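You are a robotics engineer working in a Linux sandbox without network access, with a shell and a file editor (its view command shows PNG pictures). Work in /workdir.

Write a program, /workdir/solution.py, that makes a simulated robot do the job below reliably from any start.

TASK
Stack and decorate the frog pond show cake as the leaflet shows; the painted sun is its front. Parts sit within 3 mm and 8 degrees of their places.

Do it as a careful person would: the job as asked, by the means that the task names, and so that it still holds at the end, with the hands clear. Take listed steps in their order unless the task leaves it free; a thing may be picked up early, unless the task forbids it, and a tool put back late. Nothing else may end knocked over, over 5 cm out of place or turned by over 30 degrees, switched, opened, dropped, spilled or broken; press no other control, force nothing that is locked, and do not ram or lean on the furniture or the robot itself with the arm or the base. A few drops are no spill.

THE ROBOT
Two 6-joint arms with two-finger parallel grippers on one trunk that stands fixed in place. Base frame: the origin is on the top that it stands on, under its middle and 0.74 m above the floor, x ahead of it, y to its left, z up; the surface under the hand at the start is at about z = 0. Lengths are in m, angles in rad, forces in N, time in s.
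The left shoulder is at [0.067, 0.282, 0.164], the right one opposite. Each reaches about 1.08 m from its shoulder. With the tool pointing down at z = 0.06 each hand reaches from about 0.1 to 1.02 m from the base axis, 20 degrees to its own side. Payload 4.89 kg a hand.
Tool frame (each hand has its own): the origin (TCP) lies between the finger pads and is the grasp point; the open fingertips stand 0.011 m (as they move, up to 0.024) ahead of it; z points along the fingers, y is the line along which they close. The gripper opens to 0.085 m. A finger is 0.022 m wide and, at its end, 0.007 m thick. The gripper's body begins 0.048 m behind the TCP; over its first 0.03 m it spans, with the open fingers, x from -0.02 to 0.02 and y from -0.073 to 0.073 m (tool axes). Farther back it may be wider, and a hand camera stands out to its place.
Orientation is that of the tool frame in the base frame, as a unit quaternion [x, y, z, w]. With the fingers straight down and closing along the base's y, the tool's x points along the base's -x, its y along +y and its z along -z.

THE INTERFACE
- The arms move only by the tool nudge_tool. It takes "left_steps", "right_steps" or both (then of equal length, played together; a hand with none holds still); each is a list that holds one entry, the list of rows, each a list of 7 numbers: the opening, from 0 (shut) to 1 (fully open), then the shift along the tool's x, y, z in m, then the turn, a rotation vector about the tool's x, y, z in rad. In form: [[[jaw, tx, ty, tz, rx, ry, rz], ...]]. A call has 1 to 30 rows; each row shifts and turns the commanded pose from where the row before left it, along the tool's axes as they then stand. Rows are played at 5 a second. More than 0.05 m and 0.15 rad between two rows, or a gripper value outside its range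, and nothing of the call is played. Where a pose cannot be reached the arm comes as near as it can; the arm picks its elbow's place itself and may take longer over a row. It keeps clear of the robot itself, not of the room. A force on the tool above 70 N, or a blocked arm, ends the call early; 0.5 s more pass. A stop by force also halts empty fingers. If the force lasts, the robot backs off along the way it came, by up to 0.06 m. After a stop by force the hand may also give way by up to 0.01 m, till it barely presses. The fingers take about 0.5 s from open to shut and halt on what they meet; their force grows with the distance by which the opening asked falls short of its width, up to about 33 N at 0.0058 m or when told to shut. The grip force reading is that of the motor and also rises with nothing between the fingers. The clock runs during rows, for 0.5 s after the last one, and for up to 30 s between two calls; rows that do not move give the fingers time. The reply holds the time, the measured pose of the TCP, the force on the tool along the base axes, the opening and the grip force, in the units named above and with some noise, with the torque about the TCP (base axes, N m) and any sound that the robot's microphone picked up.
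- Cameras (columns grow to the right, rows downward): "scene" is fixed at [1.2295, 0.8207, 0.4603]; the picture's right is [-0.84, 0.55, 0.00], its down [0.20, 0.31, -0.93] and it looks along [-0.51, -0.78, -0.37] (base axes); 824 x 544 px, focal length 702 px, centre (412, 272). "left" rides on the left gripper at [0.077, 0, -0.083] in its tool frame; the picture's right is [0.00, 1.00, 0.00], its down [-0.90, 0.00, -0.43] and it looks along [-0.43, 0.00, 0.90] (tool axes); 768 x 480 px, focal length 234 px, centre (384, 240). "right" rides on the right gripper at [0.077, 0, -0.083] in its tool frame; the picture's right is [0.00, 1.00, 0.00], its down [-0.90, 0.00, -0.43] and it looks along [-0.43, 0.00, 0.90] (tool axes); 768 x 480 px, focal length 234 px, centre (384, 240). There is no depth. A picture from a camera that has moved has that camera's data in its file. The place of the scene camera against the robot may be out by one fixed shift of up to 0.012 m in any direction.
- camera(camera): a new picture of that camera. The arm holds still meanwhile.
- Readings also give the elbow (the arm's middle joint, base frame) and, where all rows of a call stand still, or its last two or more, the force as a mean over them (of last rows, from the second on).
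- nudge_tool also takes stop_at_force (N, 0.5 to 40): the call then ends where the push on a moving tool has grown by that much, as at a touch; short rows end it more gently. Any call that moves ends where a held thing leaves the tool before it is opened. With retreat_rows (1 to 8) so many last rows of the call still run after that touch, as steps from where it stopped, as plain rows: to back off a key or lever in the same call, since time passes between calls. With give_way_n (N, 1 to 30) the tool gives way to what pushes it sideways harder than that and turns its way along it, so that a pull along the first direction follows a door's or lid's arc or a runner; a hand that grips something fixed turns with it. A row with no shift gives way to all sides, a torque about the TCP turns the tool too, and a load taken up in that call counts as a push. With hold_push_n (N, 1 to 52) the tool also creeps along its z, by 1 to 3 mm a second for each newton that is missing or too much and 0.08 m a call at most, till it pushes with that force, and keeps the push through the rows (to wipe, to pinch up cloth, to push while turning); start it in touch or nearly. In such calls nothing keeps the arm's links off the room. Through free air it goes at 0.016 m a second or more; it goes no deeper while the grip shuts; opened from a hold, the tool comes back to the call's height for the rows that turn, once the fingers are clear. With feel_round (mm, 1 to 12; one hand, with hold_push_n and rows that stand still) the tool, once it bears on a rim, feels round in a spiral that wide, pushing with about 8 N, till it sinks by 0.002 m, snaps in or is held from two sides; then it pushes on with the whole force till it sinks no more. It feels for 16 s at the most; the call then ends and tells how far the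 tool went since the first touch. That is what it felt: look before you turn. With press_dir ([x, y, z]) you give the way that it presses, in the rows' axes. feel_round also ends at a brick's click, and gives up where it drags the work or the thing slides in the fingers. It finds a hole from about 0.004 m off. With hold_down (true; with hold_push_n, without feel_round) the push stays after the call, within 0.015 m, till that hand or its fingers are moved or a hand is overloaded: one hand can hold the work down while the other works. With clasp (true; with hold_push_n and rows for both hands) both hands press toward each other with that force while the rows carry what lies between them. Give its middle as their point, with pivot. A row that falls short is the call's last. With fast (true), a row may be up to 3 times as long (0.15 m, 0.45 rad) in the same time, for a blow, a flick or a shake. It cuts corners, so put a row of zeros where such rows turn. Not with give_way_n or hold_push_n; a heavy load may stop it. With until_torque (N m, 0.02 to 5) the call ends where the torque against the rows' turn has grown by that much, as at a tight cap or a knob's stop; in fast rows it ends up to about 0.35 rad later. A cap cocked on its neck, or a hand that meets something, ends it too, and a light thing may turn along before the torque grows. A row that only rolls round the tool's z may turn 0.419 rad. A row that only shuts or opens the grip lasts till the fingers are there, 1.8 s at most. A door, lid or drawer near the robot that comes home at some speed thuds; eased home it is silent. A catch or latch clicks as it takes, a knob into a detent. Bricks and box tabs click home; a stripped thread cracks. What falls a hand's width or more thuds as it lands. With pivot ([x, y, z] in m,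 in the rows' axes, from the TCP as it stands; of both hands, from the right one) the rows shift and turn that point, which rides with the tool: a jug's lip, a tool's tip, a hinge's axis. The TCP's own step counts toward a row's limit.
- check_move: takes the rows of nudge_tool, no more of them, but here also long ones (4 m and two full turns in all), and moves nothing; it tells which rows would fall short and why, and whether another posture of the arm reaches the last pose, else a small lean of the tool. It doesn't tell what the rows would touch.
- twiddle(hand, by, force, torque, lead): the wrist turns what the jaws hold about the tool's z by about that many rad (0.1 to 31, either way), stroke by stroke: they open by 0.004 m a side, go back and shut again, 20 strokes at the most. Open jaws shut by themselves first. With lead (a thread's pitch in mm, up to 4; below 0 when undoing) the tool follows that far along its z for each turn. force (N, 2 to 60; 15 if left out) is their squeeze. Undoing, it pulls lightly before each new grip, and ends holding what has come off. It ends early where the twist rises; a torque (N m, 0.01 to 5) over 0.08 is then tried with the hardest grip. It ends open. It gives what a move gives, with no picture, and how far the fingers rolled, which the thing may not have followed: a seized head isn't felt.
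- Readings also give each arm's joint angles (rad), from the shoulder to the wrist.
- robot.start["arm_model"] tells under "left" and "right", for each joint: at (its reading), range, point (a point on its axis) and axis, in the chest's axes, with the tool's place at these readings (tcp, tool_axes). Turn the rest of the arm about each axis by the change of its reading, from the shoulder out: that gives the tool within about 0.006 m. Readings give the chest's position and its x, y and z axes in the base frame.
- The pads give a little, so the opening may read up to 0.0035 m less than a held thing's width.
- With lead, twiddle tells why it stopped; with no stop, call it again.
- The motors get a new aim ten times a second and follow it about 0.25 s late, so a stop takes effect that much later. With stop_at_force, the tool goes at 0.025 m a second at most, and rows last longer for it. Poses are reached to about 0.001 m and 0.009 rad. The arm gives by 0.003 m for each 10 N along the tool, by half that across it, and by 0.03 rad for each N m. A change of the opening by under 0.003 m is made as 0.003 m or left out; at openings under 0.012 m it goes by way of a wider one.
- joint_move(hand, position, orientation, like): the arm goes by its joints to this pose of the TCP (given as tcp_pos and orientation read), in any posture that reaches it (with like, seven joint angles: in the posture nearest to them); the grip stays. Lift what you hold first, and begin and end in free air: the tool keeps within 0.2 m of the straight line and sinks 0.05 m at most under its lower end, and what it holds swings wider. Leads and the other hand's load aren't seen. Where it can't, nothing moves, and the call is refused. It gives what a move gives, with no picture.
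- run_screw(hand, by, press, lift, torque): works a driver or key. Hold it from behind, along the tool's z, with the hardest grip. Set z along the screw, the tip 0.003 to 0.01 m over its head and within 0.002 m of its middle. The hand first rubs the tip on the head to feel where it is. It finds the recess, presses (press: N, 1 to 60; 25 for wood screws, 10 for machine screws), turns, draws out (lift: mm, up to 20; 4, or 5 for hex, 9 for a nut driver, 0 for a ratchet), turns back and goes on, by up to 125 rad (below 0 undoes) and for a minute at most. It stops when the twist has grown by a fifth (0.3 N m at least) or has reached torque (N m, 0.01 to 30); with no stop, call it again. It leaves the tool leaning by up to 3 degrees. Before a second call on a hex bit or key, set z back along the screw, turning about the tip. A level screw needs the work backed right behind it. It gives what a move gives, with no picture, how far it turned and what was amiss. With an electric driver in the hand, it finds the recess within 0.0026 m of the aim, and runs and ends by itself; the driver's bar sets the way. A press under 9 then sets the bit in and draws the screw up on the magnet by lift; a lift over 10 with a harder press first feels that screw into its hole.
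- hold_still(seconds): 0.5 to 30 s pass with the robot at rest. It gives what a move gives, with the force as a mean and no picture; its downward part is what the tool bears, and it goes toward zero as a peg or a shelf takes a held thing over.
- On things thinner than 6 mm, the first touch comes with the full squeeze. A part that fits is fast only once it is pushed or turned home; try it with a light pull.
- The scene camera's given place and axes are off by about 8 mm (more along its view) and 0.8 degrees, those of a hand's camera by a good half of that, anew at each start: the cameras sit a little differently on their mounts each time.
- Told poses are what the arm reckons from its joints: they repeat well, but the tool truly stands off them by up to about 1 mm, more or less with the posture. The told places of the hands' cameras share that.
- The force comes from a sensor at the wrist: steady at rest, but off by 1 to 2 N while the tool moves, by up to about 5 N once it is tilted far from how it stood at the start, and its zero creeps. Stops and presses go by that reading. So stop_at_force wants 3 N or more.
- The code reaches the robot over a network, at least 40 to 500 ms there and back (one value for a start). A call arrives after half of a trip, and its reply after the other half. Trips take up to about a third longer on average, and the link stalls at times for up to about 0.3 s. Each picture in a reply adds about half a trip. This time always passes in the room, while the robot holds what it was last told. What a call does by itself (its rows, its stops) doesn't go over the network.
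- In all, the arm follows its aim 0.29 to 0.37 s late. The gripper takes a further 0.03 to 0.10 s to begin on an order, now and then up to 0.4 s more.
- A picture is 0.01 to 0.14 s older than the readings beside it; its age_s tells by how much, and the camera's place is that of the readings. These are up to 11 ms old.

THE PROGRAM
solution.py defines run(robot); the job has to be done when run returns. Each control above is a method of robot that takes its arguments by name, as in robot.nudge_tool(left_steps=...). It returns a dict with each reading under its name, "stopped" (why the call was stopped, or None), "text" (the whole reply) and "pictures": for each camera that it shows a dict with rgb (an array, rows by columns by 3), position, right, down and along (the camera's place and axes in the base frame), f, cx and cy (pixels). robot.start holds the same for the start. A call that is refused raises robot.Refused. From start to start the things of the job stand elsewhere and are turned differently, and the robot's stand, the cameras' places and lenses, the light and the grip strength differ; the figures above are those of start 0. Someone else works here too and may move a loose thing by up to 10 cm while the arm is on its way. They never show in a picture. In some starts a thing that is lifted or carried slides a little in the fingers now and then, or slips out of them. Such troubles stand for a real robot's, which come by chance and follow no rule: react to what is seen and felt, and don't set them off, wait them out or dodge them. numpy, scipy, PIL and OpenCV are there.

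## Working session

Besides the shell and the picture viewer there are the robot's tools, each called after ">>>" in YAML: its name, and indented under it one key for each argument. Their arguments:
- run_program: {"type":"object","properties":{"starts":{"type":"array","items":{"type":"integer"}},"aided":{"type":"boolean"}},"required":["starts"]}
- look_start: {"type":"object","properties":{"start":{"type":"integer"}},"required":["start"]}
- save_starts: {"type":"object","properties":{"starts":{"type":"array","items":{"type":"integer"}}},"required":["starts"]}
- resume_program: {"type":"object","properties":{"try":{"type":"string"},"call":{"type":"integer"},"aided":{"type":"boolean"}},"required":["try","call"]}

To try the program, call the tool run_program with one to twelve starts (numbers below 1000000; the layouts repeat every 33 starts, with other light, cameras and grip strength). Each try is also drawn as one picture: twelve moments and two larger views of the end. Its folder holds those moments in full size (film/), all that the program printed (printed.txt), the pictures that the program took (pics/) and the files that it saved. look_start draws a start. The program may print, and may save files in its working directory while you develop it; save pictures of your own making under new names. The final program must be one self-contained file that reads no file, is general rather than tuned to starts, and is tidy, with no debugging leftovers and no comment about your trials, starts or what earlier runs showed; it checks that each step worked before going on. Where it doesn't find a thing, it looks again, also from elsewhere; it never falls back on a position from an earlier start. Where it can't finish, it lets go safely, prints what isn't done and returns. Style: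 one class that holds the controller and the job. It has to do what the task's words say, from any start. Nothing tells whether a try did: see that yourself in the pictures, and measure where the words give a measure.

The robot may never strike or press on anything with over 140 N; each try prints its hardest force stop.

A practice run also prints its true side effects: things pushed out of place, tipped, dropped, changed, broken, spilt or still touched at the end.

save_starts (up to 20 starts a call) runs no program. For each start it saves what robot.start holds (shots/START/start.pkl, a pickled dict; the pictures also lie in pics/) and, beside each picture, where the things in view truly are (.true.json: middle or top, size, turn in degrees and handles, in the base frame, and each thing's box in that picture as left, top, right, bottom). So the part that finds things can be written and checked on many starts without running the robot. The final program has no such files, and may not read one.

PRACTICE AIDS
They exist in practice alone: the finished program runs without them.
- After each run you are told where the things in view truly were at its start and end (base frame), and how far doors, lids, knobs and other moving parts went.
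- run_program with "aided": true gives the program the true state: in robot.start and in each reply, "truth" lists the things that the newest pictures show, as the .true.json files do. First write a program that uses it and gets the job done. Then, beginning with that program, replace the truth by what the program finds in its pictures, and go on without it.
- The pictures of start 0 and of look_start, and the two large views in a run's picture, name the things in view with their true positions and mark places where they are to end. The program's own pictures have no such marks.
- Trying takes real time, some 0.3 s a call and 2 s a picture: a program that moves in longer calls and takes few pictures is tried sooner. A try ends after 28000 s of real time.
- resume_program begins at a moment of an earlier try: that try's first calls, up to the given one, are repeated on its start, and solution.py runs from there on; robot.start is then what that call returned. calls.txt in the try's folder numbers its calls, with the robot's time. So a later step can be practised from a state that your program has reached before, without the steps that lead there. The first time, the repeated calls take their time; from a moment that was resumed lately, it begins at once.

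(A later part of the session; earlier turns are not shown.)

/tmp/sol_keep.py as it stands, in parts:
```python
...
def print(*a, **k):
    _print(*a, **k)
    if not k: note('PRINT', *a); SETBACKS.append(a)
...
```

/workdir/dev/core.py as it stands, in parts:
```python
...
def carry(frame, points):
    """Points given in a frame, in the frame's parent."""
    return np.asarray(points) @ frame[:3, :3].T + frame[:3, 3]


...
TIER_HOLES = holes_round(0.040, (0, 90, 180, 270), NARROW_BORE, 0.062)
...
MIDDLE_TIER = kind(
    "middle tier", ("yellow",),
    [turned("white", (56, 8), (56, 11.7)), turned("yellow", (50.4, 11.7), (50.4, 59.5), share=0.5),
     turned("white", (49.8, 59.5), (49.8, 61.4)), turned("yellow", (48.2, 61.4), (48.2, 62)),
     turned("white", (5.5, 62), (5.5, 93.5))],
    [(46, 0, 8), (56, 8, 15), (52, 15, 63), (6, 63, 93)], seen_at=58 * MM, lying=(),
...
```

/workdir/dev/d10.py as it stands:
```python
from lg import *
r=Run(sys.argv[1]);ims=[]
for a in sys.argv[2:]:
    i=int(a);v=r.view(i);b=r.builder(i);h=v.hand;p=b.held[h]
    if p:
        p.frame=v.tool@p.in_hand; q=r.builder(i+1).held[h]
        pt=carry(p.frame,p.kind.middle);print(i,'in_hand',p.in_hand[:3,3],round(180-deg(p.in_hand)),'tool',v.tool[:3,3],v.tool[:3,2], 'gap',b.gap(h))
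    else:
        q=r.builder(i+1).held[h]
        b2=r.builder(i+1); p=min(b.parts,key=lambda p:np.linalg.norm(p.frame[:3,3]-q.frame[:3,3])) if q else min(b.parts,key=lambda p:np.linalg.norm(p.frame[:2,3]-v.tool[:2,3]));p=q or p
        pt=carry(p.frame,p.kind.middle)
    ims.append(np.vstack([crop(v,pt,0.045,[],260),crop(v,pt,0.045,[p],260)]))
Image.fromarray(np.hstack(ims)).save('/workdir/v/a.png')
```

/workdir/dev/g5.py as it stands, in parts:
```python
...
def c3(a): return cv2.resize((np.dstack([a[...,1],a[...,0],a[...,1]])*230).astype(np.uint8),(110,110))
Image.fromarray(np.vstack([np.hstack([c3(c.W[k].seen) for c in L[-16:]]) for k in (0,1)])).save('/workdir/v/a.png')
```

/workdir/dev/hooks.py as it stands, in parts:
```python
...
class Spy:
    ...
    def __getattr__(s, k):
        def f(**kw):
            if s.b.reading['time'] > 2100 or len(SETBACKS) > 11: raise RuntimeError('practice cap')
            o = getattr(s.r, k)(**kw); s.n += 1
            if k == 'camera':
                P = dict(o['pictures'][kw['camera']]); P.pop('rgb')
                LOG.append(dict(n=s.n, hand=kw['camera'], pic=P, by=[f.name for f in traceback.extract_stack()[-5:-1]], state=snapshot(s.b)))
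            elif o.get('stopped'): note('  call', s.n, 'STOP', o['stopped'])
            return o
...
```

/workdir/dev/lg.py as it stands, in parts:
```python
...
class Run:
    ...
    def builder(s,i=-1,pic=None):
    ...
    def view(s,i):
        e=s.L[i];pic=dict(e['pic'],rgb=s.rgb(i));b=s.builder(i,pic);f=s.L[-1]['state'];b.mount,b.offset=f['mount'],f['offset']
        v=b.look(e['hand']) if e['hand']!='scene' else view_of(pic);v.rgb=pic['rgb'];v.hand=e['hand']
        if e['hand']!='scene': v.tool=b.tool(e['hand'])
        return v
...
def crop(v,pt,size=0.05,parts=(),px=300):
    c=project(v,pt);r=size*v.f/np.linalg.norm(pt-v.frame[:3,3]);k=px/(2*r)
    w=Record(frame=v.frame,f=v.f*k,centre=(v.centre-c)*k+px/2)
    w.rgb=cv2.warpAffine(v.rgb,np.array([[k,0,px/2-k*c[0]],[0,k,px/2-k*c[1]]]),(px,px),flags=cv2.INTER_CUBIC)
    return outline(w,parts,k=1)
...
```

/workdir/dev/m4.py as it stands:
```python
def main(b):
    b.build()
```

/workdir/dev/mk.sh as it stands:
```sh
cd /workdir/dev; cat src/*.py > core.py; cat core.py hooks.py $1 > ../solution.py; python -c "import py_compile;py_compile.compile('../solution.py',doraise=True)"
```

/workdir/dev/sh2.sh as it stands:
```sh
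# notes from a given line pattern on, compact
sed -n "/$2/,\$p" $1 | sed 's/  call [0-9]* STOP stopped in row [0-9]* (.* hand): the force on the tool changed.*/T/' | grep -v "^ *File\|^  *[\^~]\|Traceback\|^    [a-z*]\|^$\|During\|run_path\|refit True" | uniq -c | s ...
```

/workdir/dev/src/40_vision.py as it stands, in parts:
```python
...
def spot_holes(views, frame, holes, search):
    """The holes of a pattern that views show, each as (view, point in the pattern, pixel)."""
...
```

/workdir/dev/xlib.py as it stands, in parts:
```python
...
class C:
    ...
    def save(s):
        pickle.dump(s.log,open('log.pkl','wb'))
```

>>> resume_program:
  try: "028_start111"
  call: 553

```text
start 111: the program ran to its end; ended at 1292 s after 33 calls; force stops 0; side effects: none; picture: runs/029_start111/film.png
truly, at the start (base frame, m): show cake base middle [0.733, 0.057, 0.041], turned 90.0 degrees; middle cake tier middle [0.726, -0.322, 0.047], turned -13.0 degrees; small cake tier middle [0.944, -0.071, 0.023], turned 4.0 degrees; cake candle middle [0.852, -0.206, 0.043], turned 85.0 degrees; cake candle middle [0.856, -0.152, 0.043], turned 85.0 degrees; cake candle middle [0.798, -0.201, 0.043], turned 85.0 degrees; cake candle middle [0.802, -0.147, 0.043], turned 85.0 degrees; cake pillar middle [0.831, -0.392, 0.034], turned 173.0 degrees; cake pillar middle [0.927, -0.289, 0.034], turned -94.0 degrees; cake pillar middle [0.577, -0.071, 0.034], turned -102.0 degrees; cake pillar middle [0.613, -0.175, 0.034], turned 129.0 degrees; sugar lily pad middle [0.844, 0.459, 0.014], turned -168.0 degrees; sugar lily pad middle [0.91, 0.297, 0.014], turned -177.0 degrees; sugar lily pad middle [0.564, 0.328, 0.014], turned -82.0 degrees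; sugar water lily middle [0.928, 0.413, 0.018], turned -110.0 degrees; sugar water lily middle [0.704, 0.471, 0.018], turned 180.0 degrees
truly, at the end (base frame, m): show cake base middle [0.733, 0.057, 0.041], turned 90.0 degrees; middle cake tier middle [0.733, 0.056, 0.171], turned 0.0 degrees; small cake tier middle [0.733, 0.055, 0.209], turned 5.0 degrees; cake candle middle [0.773, 0.055, 0.204], turned 40.0 degrees; cake candle middle [0.733, 0.015, 0.204], turned 101.0 degrees; cake candle middle [0.733, 0.095, 0.204], turned 130.0 degrees; cake candle middle [0.693, 0.055, 0.204], turned 34.0 degrees; cake pillar middle [0.706, 0.029, 0.098], turned 174.0 degrees; cake pillar middle [0.762, 0.029, 0.098], turned -94.0 degrees; cake pillar middle [0.762, 0.085, 0.098], turned -103.0 degrees; cake pillar middle [0.706, 0.085, 0.098], turned 129.0 degrees; sugar lily pad middle [0.779, -0.006, 0.078], turned -123.0 degrees; sugar lily pad middle [0.807, 0.081, 0.078], turned 168.0 degrees; sugar lily pad middle [0.733, 0.134, 0.078], turned -94.0 degrees; sugar water lily middle [0.779, 0.119, 0.082], turned -166.0 degrees; sugar water lily middle [0.806, 0.033, 0.082], turned 165.0 degrees
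```

```bash
cd /workdir/dev; sed -i 's/> 2100 or/> 3000 or/' hooks.py; sh mk.sh m4.py; cp -r src src_029
```

```text
(no output)
```

>>> run_program:
  starts: [168,144,110,113,114,139,107,108,109,116]

```text
start 168: the program ran to its end; ended at 1344 s after 565 calls; force stops 0; side effects: none; picture: runs/030_start168/film.png
truly, at the start (base frame, m): show cake base middle [0.783, 0.048, 0.041], turned 90.0 degrees; middle cake tier middle [0.597, -0.305, 0.047], turned -159.0 degrees; small cake tier middle [0.756, -0.286, 0.023], turned -160.0 degrees; cake candle middle [0.853, -0.181, 0.043], turned 86.0 degrees; cake candle middle [0.857, -0.127, 0.043], turned 86.0 degrees; cake candle middle [0.799, -0.177, 0.043], turned 86.0 degrees; cake candle middle [0.803, -0.123, 0.043], turned 86.0 degrees; cake pillar middle [0.906, -0.259, 0.034], turned -68.0 degrees; cake pillar middle [0.632, 0.096, 0.034], turned 12.0 degrees; cake pillar middle [0.978, -0.044, 0.034], turned -36.0 degrees; cake pillar middle [0.689, -0.256, 0.01], turned 1.0 degrees; sugar lily pad middle [0.595, 0.407, 0.014], turned -147.0 degrees; sugar lily pad middle [0.727, 0.479, 0.014], turned -149.0 degrees; sugar lily pad middle [0.853, 0.493, 0.014], turned 72.0 degrees; sugar water lily middle [0.88, 0.411, 0.023], turned 171.0 degrees; sugar water lily middle [0.65, 0.253, 0.018], turned 161.0 degrees
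truly, at the end (base frame, m): show cake base middle [0.783, 0.048, 0.041], turned 90.0 degrees; middle cake tier middle [0.783, 0.05, 0.171], turned -90.0 degrees; small cake tier middle [0.784, 0.05, 0.209], turned -165.0 degrees; cake candle middle [0.783, 0.089, 0.204], turned 72.0 degrees; cake candle middle [0.743, 0.05, 0.204], turned 116.0 degrees; cake candle middle [0.783, 0.01, 0.204], turned -169.0 degrees; cake candle middle [0.823, 0.05, 0.204], turned 41.0 degrees; cake pillar middle [0.755, 0.077, 0.098], turned -67.0 degrees; cake pillar middle [0.811, 0.077, 0.098], turned 12.0 degrees; cake pillar middle [0.811, 0.021, 0.098], turned -19.0 degrees; cake pillar middle [0.755, 0.021, 0.098], turned -149.0 degrees; sugar lily pad middle [0.856, 0.071, 0.078], turned -177.0 degrees; sugar lily pad middle [0.783, 0.125, 0.078], turned 177.0 degrees; sugar lily pad middle [0.828, -0.014, 0.078], turned 26.0 degrees; sugar water lily middle [0.856, 0.024, 0.082], turned 166.0 degrees; sugar water lily middle [0.829, 0.11, 0.082], turned 176.0 degrees
setback: the right hand was stopped: stopped in row 4 (right hand): the held thing left the tool; the commanded pose is now the measured one
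setback: there is no grip on the frog

start 144: the program ran to its end; ended at 1348 s after 520 calls; force stops 0; side effects: none; picture: runs/030_start144/film.png
truly, at the start (base frame, m): show cake base middle [0.733, 0.057, 0.041], turned 90.0 degrees; middle cake tier middle [0.726, -0.322, 0.047], turned -13.0 degrees; small cake tier middle [0.944, -0.071, 0.023], turned 4.0 degrees; cake candle middle [0.852, -0.206, 0.043], turned 85.0 degrees; cake candle middle [0.856, -0.152, 0.043], turned 85.0 degrees; cake candle middle [0.798, -0.201, 0.043], turned 85.0 degrees; cake candle middle [0.802, -0.147, 0.043], turned 85.0 degrees; cake pillar middle [0.831, -0.392, 0.034], turned 173.0 degrees; cake pillar middle [0.927, -0.289, 0.034], turned -94.0 degrees; cake pillar middle [0.577, -0.071, 0.034], turned -102.0 degrees; cake pillar middle [0.613, -0.175, 0.034], turned 129.0 degrees; sugar lily pad middle [0.844, 0.459, 0.014], turned -168.0 degrees; sugar lily pad middle [0.91, 0.297, 0.014], turned -177.0 degrees; sugar lily pad middle [0.564, 0.328, 0.014], turned -82.0 degrees; sugar water lily middle [0.928, 0.413, 0.018], turned -110.0 degrees; sugar water lily middle [0.704, 0.471, 0.018], turned 180.0 degrees
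truly, at the end (base frame, m): show cake base middle [0.733, 0.057, 0.041], turned 90.0 degrees; middle cake tier middle [0.734, 0.056, 0.171], turned 0.0 degrees; small cake tier middle [0.734, 0.055, 0.209], turned 4.0 degrees; cake candle middle [0.774, 0.055, 0.204], turned 40.0 degrees; cake candle middle [0.734, 0.015, 0.204], turned -170.0 degrees; cake candle middle [0.734, 0.095, 0.204], turned 130.0 degrees; cake candle middle [0.693, 0.055, 0.204], turned 99.0 degrees; cake pillar middle [0.705, 0.028, 0.098], turned 174.0 degrees; cake pillar middle [0.761, 0.028, 0.098], turned -95.0 degrees; cake pillar middle [0.762, 0.084, 0.098], turned -102.0 degrees; cake pillar middle [0.706, 0.085, 0.098], turned 129.0 degrees; sugar lily pad middle [0.733, 0.134, 0.078], turned -153.0 degrees; sugar lily pad middle [0.806, 0.081, 0.078], turned -131.0 degrees; sugar lily pad middle [0.779, -0.005, 0.078], turned -80.0 degrees; sugar water lily middle [0.733, -0.02, 0.082], turned -78.0 degrees; sugar water lily middle [0.779, 0.119, 0.082], turned 15.0 degrees
setback: the frog is not where it was

start 110: the program ran to its end; ended at 1271 s after 553 calls; force stops 0; side effects: none; picture: runs/030_start110/film.png
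truly, at the start (base frame, m): show cake base middle [0.778, 0.057, 0.041], turned 16.0 degrees; middle cake tier middle [0.717, -0.356, 0.047], turned -80.0 degrees; small cake tier middle [0.914, -0.235, 0.023], turned 62.0 degrees; cake candle middle [0.815, -0.189, 0.043], turned 89.0 degrees; cake candle middle [0.816, -0.135, 0.043], turned 89.0 degrees; cake candle middle [0.761, -0.188, 0.043], turned 89.0 degrees; cake candle middle [0.762, -0.134, 0.043], turned 89.0 degrees; cake pillar middle [0.598, 0.093, 0.034], turned 54.0 degrees; cake pillar middle [0.818, -0.261, 0.034], turned -10.0 degrees; cake pillar middle [0.895, -0.164, 0.034], turned 157.0 degrees; cake pillar middle [0.559, -0.207, 0.034], turned 94.0 degrees; sugar lily pad middle [0.589, 0.262, 0.014], turned 82.0 degrees; sugar lily pad middle [0.522, 0.379, 0.014], turned 13.0 degrees; sugar lily pad middle [0.584, 0.148, 0.014], turned 41.0 degrees; sugar water lily middle [0.678, 0.463, 0.018], turned -17.0 degrees; sugar water lily middle [0.79, 0.471, 0.018], turned -33.0 degrees
truly, at the end (base frame, m): show cake base middle [0.778, 0.057, 0.041], turned 16.0 degrees; middle cake tier middle [0.778, 0.057, 0.171], turned 16.0 degrees; small cake tier middle [0.777, 0.057, 0.209], turned 92.0 degrees; cake candle middle [0.789, 0.019, 0.204], turned 135.0 degrees; cake candle middle [0.739, 0.046, 0.204], turned 137.0 degrees; cake candle middle [0.816, 0.068, 0.204], turned 56.0 degrees; cake candle middle [0.767, 0.096, 0.204], turned 60.0 degrees; cake pillar middle [0.798, 0.091, 0.098], turned 54.0 degrees; cake pillar middle [0.759, 0.023, 0.098], turned 7.0 degrees; cake pillar middle [0.813, 0.037, 0.098], turned 157.0 degrees; cake pillar middle [0.744, 0.076,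 0.098], turned 94.0 degrees; sugar lily pad middle [0.821, -0.008, 0.078], turned 96.0 degrees; sugar lily pad middle [0.853, 0.077, 0.078], turned 43.0 degrees; sugar lily pad middle [0.73, -0.004, 0.078], turned 42.0 degrees; sugar water lily middle [0.705, 0.036, 0.082], turned -90.0 degrees; sugar water lily middle [0.85, 0.03, 0.082], turned -18.0 degrees
setback: the left hand was stopped: stopped in row 16 (left hand): the held thing left the tool; the commanded pose is now the measured one
setback: the water lily is not where it was

start 113: the program ran to its end; ended at 1258 s after 563 calls; force stops 0; side effects: none; picture: runs/030_start113/film.png
truly, at the start (base frame, m): show cake base middle [0.755, 0.052, 0.041], turned 97.0 degrees; middle cake tier middle [0.745, -0.407, 0.047], turned -155.0 degrees; small cake tier middle [0.941, -0.389, 0.023], turned 116.0 degrees; cake candle middle [0.876, -0.187, 0.043], turned 90.0 degrees; cake candle middle [0.876, -0.133, 0.043], turned 90.0 degrees; cake candle middle [0.822, -0.187, 0.043], turned 90.0 degrees; cake candle middle [0.822, -0.133, 0.043], turned 90.0 degrees; cake pillar middle [0.95, -0.072, 0.034], turned 105.0 degrees; cake pillar middle [0.936, 0.068, 0.034], turned -93.0 degrees; cake pillar middle [0.944, -0.17, 0.034], turned -73.0 degrees; cake pillar middle [0.637, -0.13, 0.034], turned -177.0 degrees; sugar lily pad middle [0.984, 0.313, 0.014], turned 24.0 degrees; sugar lily pad middle [0.76, 0.418, 0.009], turned 68.0 degrees; sugar lily pad middle [0.933, 0.127, 0.014], turned 84.0 degrees; sugar water lily middle [0.872, 0.46, 0.018], turned -60.0 degrees; sugar water lily middle [0.944, 0.485, 0.018], turned -10.0 degrees
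truly, at the end (base frame, m): show cake base middle [0.755, 0.052, 0.041], turned 97.0 degrees; middle cake tier middle [0.756, 0.051, 0.171], turned -83.0 degrees; small cake tier middle [0.756, 0.051, 0.209], turned 123.0 degrees; cake candle middle [0.751, 0.09, 0.204], turned 142.0 degrees; cake candle middle [0.761, 0.011, 0.204], turned -158.0 degrees; cake candle middle [0.796, 0.055, 0.204], turned 53.0 degrees; cake candle middle [0.717, 0.046, 0.204], turned 112.0 degrees; cake pillar middle [0.78, 0.083, 0.098], turned 112.0 degrees; cake pillar middle [0.724, 0.076, 0.098], turned -85.0 degrees; cake pillar middle [0.787, 0.027, 0.098], turned -80.0 degrees; cake pillar middle [0.731, 0.02, 0.098], turned -171.0 degrees; sugar lily pad middle [0.746, 0.129, 0.078], turned -43.0 degrees; sugar lily pad middle [0.825, 0.084, 0.078], turned 10.0 degrees; sugar lily pad middle [0.808, -0.004, 0.078], turned 48.0 degrees; sugar water lily middle [0.792, 0.12, 0.082], turned -38.0 degrees; sugar water lily middle [0.83, 0.038, 0.082], turned 118.0 degrees
setback: the left hand was stopped: stopped in row 11 (left hand): the held thing left the tool; the commanded pose is now the measured one

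start 114: the program ran to its end; ended at 1259 s after 581 calls; force stops 0; side effects: none; picture: runs/030_start114/film.png
truly, at the start (base frame, m): show cake base middle [0.78, 0.053, 0.041], turned 89.0 degrees; middle cake tier middle [0.659, -0.411, 0.047], turned 11.0 degrees; small cake tier middle [0.923, -0.35, 0.023], turned -12.0 degrees; cake candle middle [0.861, -0.241, 0.043], turned 86.0 degrees; cake candle middle [0.865, -0.187, 0.043], turned 86.0 degrees; cake candle middle [0.807, -0.237, 0.043], turned 86.0 degrees; cake candle middle [0.811, -0.183, 0.043], turned 86.0 degrees; cake pillar middle [0.952, -0.25, 0.034], turned -25.0 degrees; cake pillar middle [0.545, -0.226, 0.034], turned -17.0 degrees; cake pillar middle [0.757, -0.114, 0.034], turned 120.0 degrees; cake pillar middle [0.938, 0.02, 0.034], turned 49.0 degrees; sugar lily pad middle [0.941, 0.458, 0.014], turned -57.0 degrees; sugar lily pad middle [0.887, 0.366, 0.021], turned -67.0 degrees; sugar lily pad middle [0.527, 0.29, 0.014], turned 27.0 degrees; sugar water lily middle [0.955, 0.194, 0.018], turned 16.0 degrees; sugar water lily middle [0.947, 0.273, 0.018], turned -169.0 degrees
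truly, at the end (base frame, m): show cake base middle [0.78, 0.054, 0.041], turned 89.0 degrees; middle cake tier middle [0.78, 0.055, 0.171], turned 179.0 degrees; small cake tier middle [0.78, 0.055, 0.209], turned 31.0 degrees; cake candle middle [0.82, 0.055, 0.204], turned 55.0 degrees; cake candle middle [0.74, 0.056, 0.204], turned 101.0 degrees; cake candle middle [0.78, 0.015, 0.204], turned -169.0 degrees; cake candle middle [0.781, 0.095, 0.204], turned 97.0 degrees; cake pillar middle [0.808, 0.026, 0.098], turned -24.0 degrees; cake pillar middle [0.751, 0.026, 0.098], turned -17.0 degrees; cake pillar middle [0.752, 0.083, 0.098], turned 119.0 degrees; cake pillar middle [0.808, 0.082, 0.098], turned 49.0 degrees; sugar lily pad middle [0.824, -0.009, 0.078], turned 2.0 degrees; sugar lily pad middle [0.854, 0.077, 0.078], turned -23.0 degrees; sugar lily pad middle [0.78, 0.131, 0.078], turned -4.0 degrees; sugar water lily middle [0.779, -0.024, 0.082], turned 0.0 degrees; sugar water lily middle [0.826, 0.115, 0.082], turned 88.0 degrees
setback: the middle tier is not where it was
setback: the middle tier is not where it was
setback: the middle tier is not where it was
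setback: the middle tier is not where it was
setback: the middle tier is not where it was
setback: the middle tier is not where it was
setback: the middle tier is not where it was

start 139: the program ran to its end; ended at 1091 s after 485 calls; force stops 0; side effects: none; picture: runs/030_start139/film.png
truly, at the start (base frame, m): show cake base middle [0.585, 0.055, 0.041], turned 90.0 degrees; middle cake tier middle [0.435, -0.286, 0.047], turned -52.0 degrees; small cake tier middle [0.749, -0.381, 0.023], turned 111.0 degrees; cake candle middle [0.723, -0.187, 0.043], turned 88.0 degrees; cake candle middle [0.725, -0.133, 0.043], turned 88.0 degrees; cake candle middle [0.669, -0.185, 0.043], turned 88.0 degrees; cake candle middle [0.671, -0.131, 0.043], turned 88.0 degrees; cake pillar middle [0.41, 0.142, 0.034], turned 16.0 degrees; cake pillar middle [0.772, -0.065, 0.034], turned -106.0 degrees; cake pillar middle [0.779, -0.283, 0.034], turned -108.0 degrees; cake pillar middle [0.436, -0.083, 0.034], turned -104.0 degrees; sugar lily pad middle [0.778, 0.297, 0.014], turned 11.0 degrees; sugar lily pad middle [0.593, 0.48, 0.014], turned 155.0 degrees; sugar lily pad middle [0.747, 0.369, 0.014], turned -33.0 degrees; sugar water lily middle [0.661, 0.464, 0.018], turned -30.0 degrees; sugar water lily middle [0.741, 0.013, 0.018], turned 171.0 degrees
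truly, at the end (base frame, m): show cake base middle [0.585, 0.055, 0.041], turned 90.0 degrees; middle cake tier middle [0.584, 0.055, 0.171], turned -90.0 degrees; small cake tier middle [0.584, 0.055, 0.209], turned 111.0 degrees; cake candle middle [0.624, 0.055, 0.204], turned 58.0 degrees; cake candle middle [0.584, 0.015, 0.204], turned -166.0 degrees; cake candle middle [0.585, 0.095, 0.204], turned 118.0 degrees; cake candle middle [0.545, 0.055, 0.204], turned 104.0 degrees; cake pillar middle [0.557, 0.083, 0.098], turned 16.0 degrees; cake pillar middle [0.613, 0.083, 0.098], turned -106.0 degrees; cake pillar middle [0.613, 0.027, 0.098], turned -108.0 degrees; cake pillar middle [0.557, 0.027, 0.098], turned -104.0 degrees; sugar lily pad middle [0.658, 0.079, 0.078], turned 56.0 degrees; sugar lily pad middle [0.629, -0.007, 0.078], turned 155.0 degrees; sugar lily pad middle [0.585, 0.132, 0.078], turned -17.0 degrees; sugar water lily middle [0.63, 0.118, 0.082], turned -29.0 degrees; sugar water lily middle [0.584, -0.022, 0.082], turned -174.0 degrees

start 107: the program ran to its end; ended at 1178 s after 511 calls; force stops 0; side effects: none; picture: runs/030_start107/film.png
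truly, at the start (base frame, m): show cake base middle [0.825, 0.012, 0.041], turned 179.0 degrees; middle cake tier middle [0.684, -0.412, 0.047], turned 48.0 degrees; small cake tier middle [0.95, -0.385, 0.023], turned -13.0 degrees; cake candle middle [0.836, -0.25, 0.043], turned 87.0 degrees; cake candle middle [0.839, -0.196, 0.043], turned 87.0 degrees; cake candle middle [0.782, -0.247, 0.043], turned 87.0 degrees; cake candle middle [0.785, -0.193, 0.043], turned 87.0 degrees; cake pillar middle [0.97, -0.225, 0.034], turned 126.0 degrees; cake pillar middle [0.63, -0.033, 0.034], turned -178.0 degrees; cake pillar middle [0.812, -0.311, 0.034], turned 151.0 degrees; cake pillar middle [0.953, -0.149, 0.034], turned -155.0 degrees; sugar lily pad middle [0.682, 0.376, 0.014], turned 80.0 degrees; sugar lily pad middle [0.858, 0.449, 0.014], turned 56.0 degrees; sugar lily pad middle [0.568, 0.333, 0.014], turned 39.0 degrees; sugar water lily middle [0.863, 0.392, 0.018], turned 137.0 degrees; sugar water lily middle [0.714, 0.456, 0.018], turned 176.0 degrees
truly, at the end (base frame, m): show cake base middle [0.825, 0.012, 0.041], turned 179.0 degrees; middle cake tier middle [0.826, 0.012, 0.171], turned 89.0 degrees; small cake tier middle [0.826, 0.012, 0.209], turned 31.0 degrees; cake candle middle [0.785, 0.013, 0.204], turned 117.0 degrees; cake candle middle [0.866, 0.011, 0.204], turned 99.0 degrees; cake candle middle [0.827, 0.052, 0.204], turned 41.0 degrees; cake pillar middle [0.853, -0.017, 0.098], turned 124.0 degrees; cake pillar middle [0.798, 0.04, 0.098], turned 165.0 degrees; cake pillar middle [0.797, -0.015, 0.098], turned 150.0 degrees; cake pillar middle [0.854, 0.039, 0.098], turned -156.0 degrees; sugar lily pad middle [0.748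, 0.013, 0.078], turned 78.0 degrees; sugar lily pad middle [0.889, 0.056, 0.078], turned 108.0 degrees; sugar lily pad middle [0.803, 0.085, 0.078], turned 68.0 degrees; sugar water lily middle [0.902, 0.011, 0.082], turned 75.0 degrees; sugar water lily middle [0.851, 0.085, 0.082], turned 88.0 degrees; sugar water lily middle [0.764, 0.059, 0.082], turned 119.0 degrees
setback: the lily pad is not where it was

start 108: the program ran to its end; ended at 1138 s after 537 calls; force stops 0; side effects: none; picture: runs/030_start108/film.png
truly, at the start (base frame, m): show cake base middle [0.781, 0.041, 0.041], turned 86.0 degrees; middle cake tier middle [0.757, -0.349, 0.047], turned 79.0 degrees; small cake tier middle [0.619, -0.278, 0.023], turned -4.0 degrees; cake candle middle [0.911, -0.192, 0.043], turned 92.0 degrees; cake candle middle [0.909, -0.138, 0.043], turned 92.0 degrees; cake candle middle [0.857, -0.194, 0.043], turned 92.0 degrees; cake candle middle [0.855, -0.14, 0.043], turned 92.0 degrees; cake pillar middle [0.863, -0.306, 0.034], turned -96.0 degrees; cake pillar middle [0.91, -0.328, 0.034], turned 140.0 degrees; cake pillar middle [0.683, -0.13, 0.034], turned 86.0 degrees; cake pillar middle [0.983, -0.059, 0.034], turned -119.0 degrees; sugar lily pad middle [0.628, 0.232, 0.014], turned 166.0 degrees; sugar lily pad middle [0.89, 0.451, 0.014], turned 14.0 degrees; sugar lily pad middle [0.969, 0.152, 0.014], turned -40.0 degrees; sugar water lily middle [0.666, 0.146, 0.009], turned 122.0 degrees; sugar water lily middle [0.928, 0.301, 0.025], turned 123.0 degrees
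truly, at the end (base frame, m): show cake base middle [0.781, 0.041, 0.041], turned 86.0 degrees; middle cake tier middle [0.781, 0.042, 0.171], turned 177.0 degrees; small cake tier middle [0.781, 0.042, 0.209], turned 83.0 degrees; cake candle middle [0.783, 0.081, 0.204], turned 120.0 degrees; cake candle middle [0.741, 0.044, 0.204], turned 103.0 degrees; cake candle middle [0.821, 0.04, 0.204], turned 104.0 degrees; cake candle middle [0.778, 0.002, 0.204], turned -152.0 degrees; cake pillar middle [0.751, 0.015, 0.098], turned -99.0 degrees; cake pillar middle [0.807, 0.011, 0.098], turned 136.0 degrees; cake pillar middle [0.755, 0.071, 0.098], turned 83.0 degrees; cake pillar middle [0.811, 0.067, 0.098], turned -123.0 degrees; sugar lily pad middle [0.786, 0.119, 0.078], turned 133.0 degrees; sugar lily pad middle [0.822, -0.025, 0.078], turned -111.0 degrees; sugar lily pad middle [0.856, 0.06, 0.078], turned -30.0 degrees; sugar water lily middle [0.831, 0.1, 0.082], turned 109.0 degrees; sugar water lily middle [0.852, 0.012, 0.082], turned 134.0 degrees

start 109: the program ran to its end; ended at 1122 s after 520 calls; force stops 0; side effects: none; picture: runs/030_start109/film.png
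truly, at the start (base frame, m): show cake base middle [0.775, 0.032, 0.041], turned 92.0 degrees; middle cake tier middle [0.618, -0.456, 0.047], turned 45.0 degrees; small cake tier middle [0.986, -0.235, 0.023], turned 163.0 degrees; cake candle middle [0.876, -0.237, 0.043], turned 90.0 degrees; cake candle middle [0.876, -0.183, 0.043], turned 90.0 degrees; cake candle middle [0.822, -0.237, 0.043], turned 90.0 degrees; cake candle middle [0.822, -0.183, 0.043], turned 90.0 degrees; cake pillar middle [0.636, -0.142, 0.034], turned 146.0 degrees; cake pillar middle [0.648, -0.214, 0.034], turned 48.0 degrees; cake pillar middle [0.944, -0.136, 0.034], turned -162.0 degrees; cake pillar middle [0.55, -0.289, 0.034], turned 52.0 degrees; sugar lily pad middle [0.888, 0.452, 0.014], turned -148.0 degrees; sugar lily pad middle [0.945, 0.288, 0.009], turned 66.0 degrees; sugar lily pad middle [0.953, 0.431, 0.014], turned -173.0 degrees; sugar water lily middle [0.612, 0.041, 0.018], turned -169.0 degrees; sugar water lily middle [0.637, 0.28, 0.018], turned 67.0 degrees
truly, at the end (base frame, m): show cake base middle [0.775, 0.032, 0.041], turned 92.0 degrees; middle cake tier middle [0.775, 0.031, 0.171], turned -178.0 degrees; small cake tier middle [0.775, 0.03, 0.209], turned 165.0 degrees; cake candle middle [0.814, 0.032, 0.204], turned 46.0 degrees; cake candle middle [0.776, -0.01, 0.204], turned -163.0 degrees; cake candle middle [0.774, 0.07, 0.204], turned 122.0 degrees; cake candle middle [0.735, 0.03, 0.204], turned 122.0 degrees; cake pillar middle [0.803, 0.004, 0.098], turned 146.0 degrees; cake pillar middle [0.746, 0.058, 0.098], turned 48.0 degrees; cake pillar middle [0.802, 0.06, 0.098], turned -162.0 degrees; cake pillar middle [0.747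, 0.003, 0.098], turned 54.0 degrees; sugar lily pad middle [0.822, -0.029, 0.078], turned 109.0 degrees; sugar lily pad middle [0.772, 0.109, 0.078], turned -41.0 degrees; sugar lily pad middle [0.847, 0.059, 0.078], turned -141.0 degrees; sugar water lily middle [0.777, -0.045, 0.082], turned -163.0 degrees; sugar water lily middle [0.849, 0.011, 0.082], turned 7.0 degrees

start 116: the program ran to its end; ended at 1100 s after 479 calls; force stops 0; side effects: none; picture: runs/030_start116/film.png
truly, at the start (base frame, m): show cake base middle [0.839, 0.051, 0.041], turned 2.0 degrees; middle cake tier middle [0.675, -0.358, 0.047], turned -86.0 degrees; small cake tier middle [0.942, -0.317, 0.023], turned 96.0 degrees; cake candle middle [0.804, -0.175, 0.043], turned 100.0 degrees; cake candle middle [0.795, -0.121, 0.043], turned 100.0 degrees; cake candle middle [0.751, -0.184, 0.043], turned 100.0 degrees; cake candle middle [0.742, -0.131, 0.043], turned 100.0 degrees; cake pillar middle [0.879, -0.403, 0.034], turned -38.0 degrees; cake pillar middle [0.571, -0.266, 0.034], turned -119.0 degrees; cake pillar middle [0.95, -0.155, 0.034], turned -141.0 degrees; cake pillar middle [0.778, -0.329, 0.034], turned -51.0 degrees; sugar lily pad middle [0.632, 0.422, 0.014], turned -45.0 degrees; sugar lily pad middle [0.818, 0.474, 0.014], turned -47.0 degrees; sugar lily pad middle [0.974, 0.274, 0.014], turned 98.0 degrees; sugar water lily middle [0.589, 0.283, 0.018], turned -77.0 degrees; sugar water lily middle [0.962, 0.211, 0.018], turned 41.0 degrees
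truly, at the end (base frame, m): show cake base middle [0.839, 0.051, 0.041], turned 3.0 degrees; middle cake tier middle [0.839, 0.049, 0.171], turned 3.0 degrees; small cake tier middle [0.839, 0.049, 0.209], turned 98.0 degrees; cake candle middle [0.879, 0.051, 0.204], turned 102.0 degrees; cake candle middle [0.837, 0.089, 0.204], turned 73.0 degrees; cake candle middle [0.799, 0.047, 0.204], turned 131.0 degrees; cake pillar middle [0.812, 0.021, 0.098], turned -20.0 degrees; cake pillar middle [0.868, 0.024, 0.098], turned -116.0 degrees; cake pillar middle [0.866, 0.079, 0.098], turned -138.0 degrees; cake pillar middle [0.81, 0.077, 0.098], turned -34.0 degrees; sugar lily pad middle [0.867, -0.022, 0.078], turned -163.0 degrees; sugar lily pad middle [0.916, 0.054, 0.078], turned -90.0 degrees; sugar lily pad middle [0.779, 0.003, 0.078], turned 100.0 degrees; sugar water lily middle [0.763, 0.048, 0.082], turned 105.0 degrees; sugar water lily middle [0.903, 0.008, 0.082], turned -1.0 degrees; sugar frog middle [0.839, 0.05, 0.243], turned 3.0 degrees
```

```bash
cd /workdir/dev; cat > ends.py <<'EOF'
import sys,glob,numpy as np,cv2,pickle
from lg import *
ims=[]
for d in sorted(sum((glob.glob(f'/workdir/runs/{a}') for a in sys.argv[1:]),[])):
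    f=sorted(glob.glob(d+'/film/*'))[-1]; im=np.array(Image.open(f).convert('RGB'))
    c=colour=im.astype(float); teal=(c[...,1]>c[...,0]+35)&(c[...,2]>c[...,0]+30); teal[:, int(im.shape[1]*0.74):]=0
    n,l,st,ce=cv2.connectedComponentsWithStats(cv2.dilate(teal.astype(np.uint8),np.ones((15,15)))); k=1+st[1:,4].argmax(); x,y=ce[k]
    crop_=cv2.getRectSubPix(im,(130,170),(float(x),float(y-42))); crop_=cv2.resize(crop_,None,fx=2.7,fy=2.7,interpolation=cv2.INTER_CUBIC)
    cv2.putText(crop_,d.split('start')[1],(5,22),0,0.8,(0,0,255),2); ims.append(crop_)
while len(ims)%5: ims.append(ims[0]*0)
Image.fromarray(np.vstack([np.hstack(ims[i:i+5]) for i in range(0,len(ims),5)])).save('/workdir/v/a.png')
EOF
python ends.py '030_*'; sh sh2.sh ../runs/030_start114/notes.txt "CHOOSE.*middle tier" 45
```

```text
CHOOSE right middle tier [ 658.3 -409.2    1.8] 0.4 cost 0.62 cake cpu 117
  refit False middle tier pic75 [ 659.  -411.2    0. ] 0.0 0.8
  refit False middle tier pic75 [ 658.9 -411.2    0. ] 0.0 0.8
FORGET 327 pic75 middle tier [ 658.9 -411.2    0. ] 0.8
PRINT setback: the middle tier is not where it was
SEARCH 332 pic77 missing [] t 684
CHOOSE right middle tier [ 659.  -410.7   -0.3] 0.3 cost 0.65 cake cpu 119
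  refit False middle tier pic78 [ 658.8 -411.5    0. ] 0.0 0.79
  refit False middle tier pic78 [ 658.9 -411.3    0. ] 0.0 0.79
FORGET 334 pic78 middle tier [ 658.9 -411.3    0. ] 0.79
PRINT setback: the middle tier is not where it was
SEARCH 339 pic80 missing [] t 697
CHOOSE right middle tier [ 659.  -411.    -0.5] 0.4 cost 0.73 cake cpu 121
  refit False middle tier pic81 [ 658.4 -411.1    0. ] 0.0 0.81
  refit False middle tier pic81 [ 658.3 -411.2    0. ] 0.0 0.81
FORGET 341 pic81 middle tier [ 658.3 -411.2    0. ] 0.81
PRINT setback: the middle tier is not where it was
SEARCH 346 pic83 missing [] t 713
CHOOSE right middle tier [ 659.5 -410.8   -0.7] 0.3 cost 0.78 cake cpu 123
  refit False middle tier pic84 [ 659.1 -410.4    0. ] 0.0 0.99
  refit False middle tier pic84 [ 659.1 -410.3    0. ] 0.0 0.99
FORGET 348 pic84 middle tier [ 659.1 -410.3    0. ] 0.99
PRINT setback: the middle tier is not where it was
SEARCH 353 pic86 missing [] t 731
CHOOSE right middle tier [ 659.8 -410.7   -0.8] 0.1 cost 0.8 cake cpu 125
      2   refit False middle tier pic87 [ 658.8 -410.2    0. ] 0.0 0.98
FORGET 356 pic87 middle tier [ 658.8 -410.2    0. ] 0.98
PRINT setback: the middle tier is not where it was
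SEARCH 361 pic89 missing [] t 751
CHOOSE right middle tier [ 659.6 -410.9   -0.7] 0.5 cost 1.13 cake cpu 128
      2   refit False middle tier pic90 [ 658.4 -410.5    0. ] 0.0 0.99
FORGET 364 pic90 middle tier [ 658.4 -410.5    0. ] 0.99
PRINT setback: the middle tier is not where it was
SEARCH 369 pic92 missing [] t 772
CHOOSE right middle tier [ 659.6 -411.4   -0.8] 0.4 cost 1.18 cake cpu 131
      2   refit False middle tier pic93 [ 659.8 -411.3    0. ] 0.0 0.81
FORGET 371 pic93 middle tier [ 659.8 -411.3    0. ] 0.81
PRINT setback: the middle tier is not where it was
SEARCH 376 pic95 missing [] t 785
CHOOSE right middle tier [ 659.4 -411.    -0.6] 0.6 cost 1.38 cake cpu 135
PICK 376-384 pic97 right middle tier [ 658.7 -410.6    0.2] 0.0 sc 0.92 lean 30 spin -165 gap 12.0 Fz -1.7
  aim True [ 0.   0.7 -0.1]
  grip pic99 [ 0.3  0.5 -0.5] [-0.1  0.  -0.1] sc 0.92
T;  in [ 0.6 -0.4  1.5] F [-0.2 -1.4  5.7] calls 6
  conf True pic100 0.97 [0. 0. 0.] cake t 837
```

View /workdir/v/a.png

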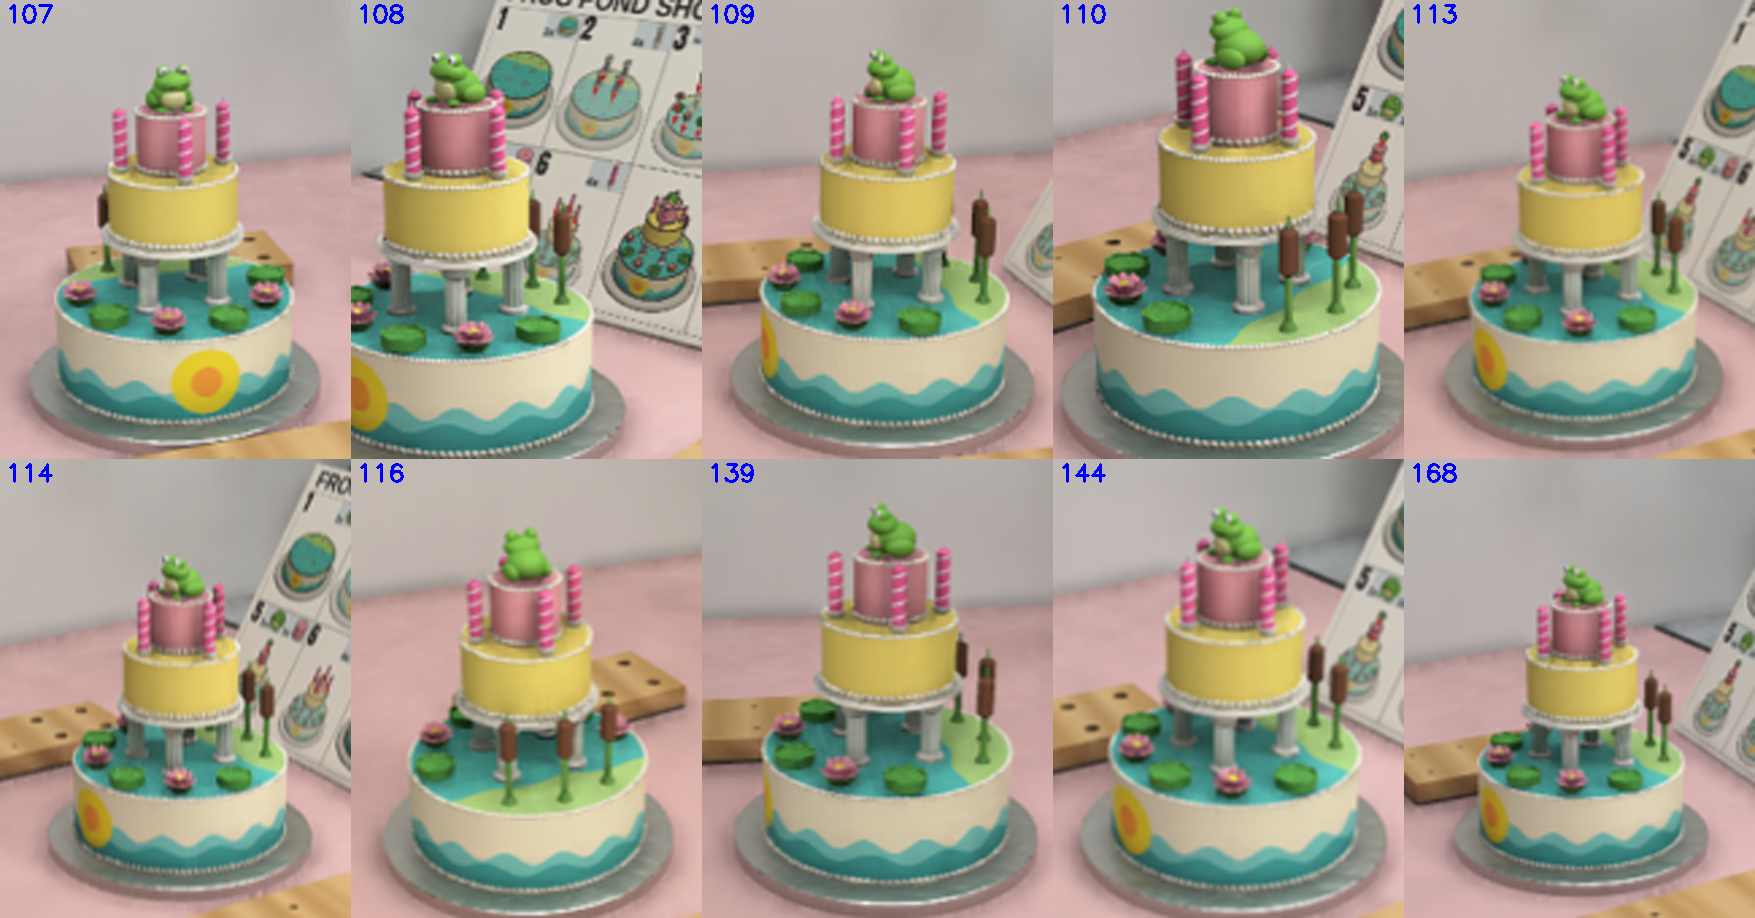

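```bash
cd /workdir/dev; python d10.py 030_start114 75 84 87 96 97; sed -n '/^def spot_holes/,/^def cake_in/p' src/40_vision.py; python - <<'EOF'
from lg import *
r=Run('030_start114'); ims=[]
for i in (75,84,87,96,97):
    v=r.view(i); b=r.builder(98); p=b.held['right']; f=r.builder(97).parts; t=[q for q in f if q.kind is MIDDLE_TIER][0].frame
    print(i,v.frame[:3,3],len(spot_holes([v],t,TIER_HOLES,0.004)))
    ims.append(crop(v,carry(t,Z*0.06),0.075,[],340))
Image.fromarray(np.hstack(ims)).save('/workdir/v/a.png')
EOF
```

```text
def spot_holes(views, frame, holes, search):
    """The holes of a pattern that views show, each as (view, point in the pattern, pixel)."""
    found = []
    for view, hole in product(views, holes):
        pixel = (find_socket if hole[3] == SOCKET_BORE else find_hole)(view, frame, hole, search)
        if pixel is not None:
            found.append((view, np.array(hole[:3]), pixel))
    return found


def hole_misses(found, frame):
    return np.concatenate([project(view, carry(frame, point)) - pixel for view, point, pixel in found])


def fit_holes(views, frame, holes, searches=(0.004, 0.002), leeway=(0.05, 0.05, 0.02, 0.5)):
    """Fit a level pattern of holes to views: its frame and the holes that agree with it."""
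    start, found = frame, []
    for search in searches:
        found = spot_holes(views, frame, holes, search)
        if not found:
            return start, []
        fit = least_squares(
            lambda amounts: np.append(hole_misses(found, moved_level(start, amounts * leeway)), 0.2 * amounts),
            np.zeros(4), loss="soft_l1", f_scale=0.5)
        frame = moved_level(start, fit.x * leeway)
    return frame, [item for item in found if np.linalg.norm(hole_misses([item], frame)) < 1.5]


def fit_mount(found, frame):
    """A camera's error on its mount, a pattern's frame and the miss, from holes seen in several views."""
    def misses(change):
        for view, _, _ in found:
            view.frame = view.told @ pose(change[4:7], turn(change[7:]))
        return np.append(hole_misses(found, moved_level(frame, change)), 30 * change[4:])

    change = np.zeros(10)
    for scale in (3, 0.3):
        change = least_squares(misses, change, loss="cauchy", f_scale=scale, x_scale=0.001).x
    return pose(change[4:7], turn(change[7:])), moved_level(frame, change), np.percentile(np.abs(misses(change)), 80)


def find_cake(view):
    """The cake's rough frame from the colours of its top, or None."""
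    step = 0.003
    colour, valid, points = plan_view(view, pose((0.75, 0, CAKE_TOP)), (0.4, 0.45), step)
    top = (matte(colour, "pond") > 0.5) & valid
    size = 2 * int(0.09 / step) + 1
    disc = cv2.getStructuringElement(cv2.MORPH_ELLIPSE, (size, size)).astype(np.float32)
    cover, water = (cv2.filter2D(mask.astype(np.float32), -1, disc / disc.sum(), borderType=cv2.BORDER_CONSTANT)
                    for mask in (top, top & (matte(colour, "teal") > 0.5)))
    cover *= water > 0.6 * water.max()
    if cover.max() < 0.25:
        return None
    middle = points[np.unravel_index(cover.argmax(), cover.shape)]
    inside = np.linalg.norm(points - middle, axis=-1) < CAKE_RADIUS
    bank = opened(top & inside & (colour[..., 1] < -0.17) & (colour[..., 0] > -0.5), 3)
    if not bank.any():
        return None
    back = points[next(regions(bank))].mean(0) - middle
    return pose(middle, turn(Z * (np.arctan2(back[1], back[0]) - np.pi / 2)))


def cake_in(view, yaw=None, holes=CAKE_HOLES):
75 [ 0.5915 -0.284   0.1663] 2
84 [ 0.658  -0.4052  0.2432] 2
87 [ 0.6548 -0.4068  0.2429] 2
96 [ 0.6343 -0.2949  0.1968] 3
97 [ 0.6526 -0.4092  0.2442] 2
```

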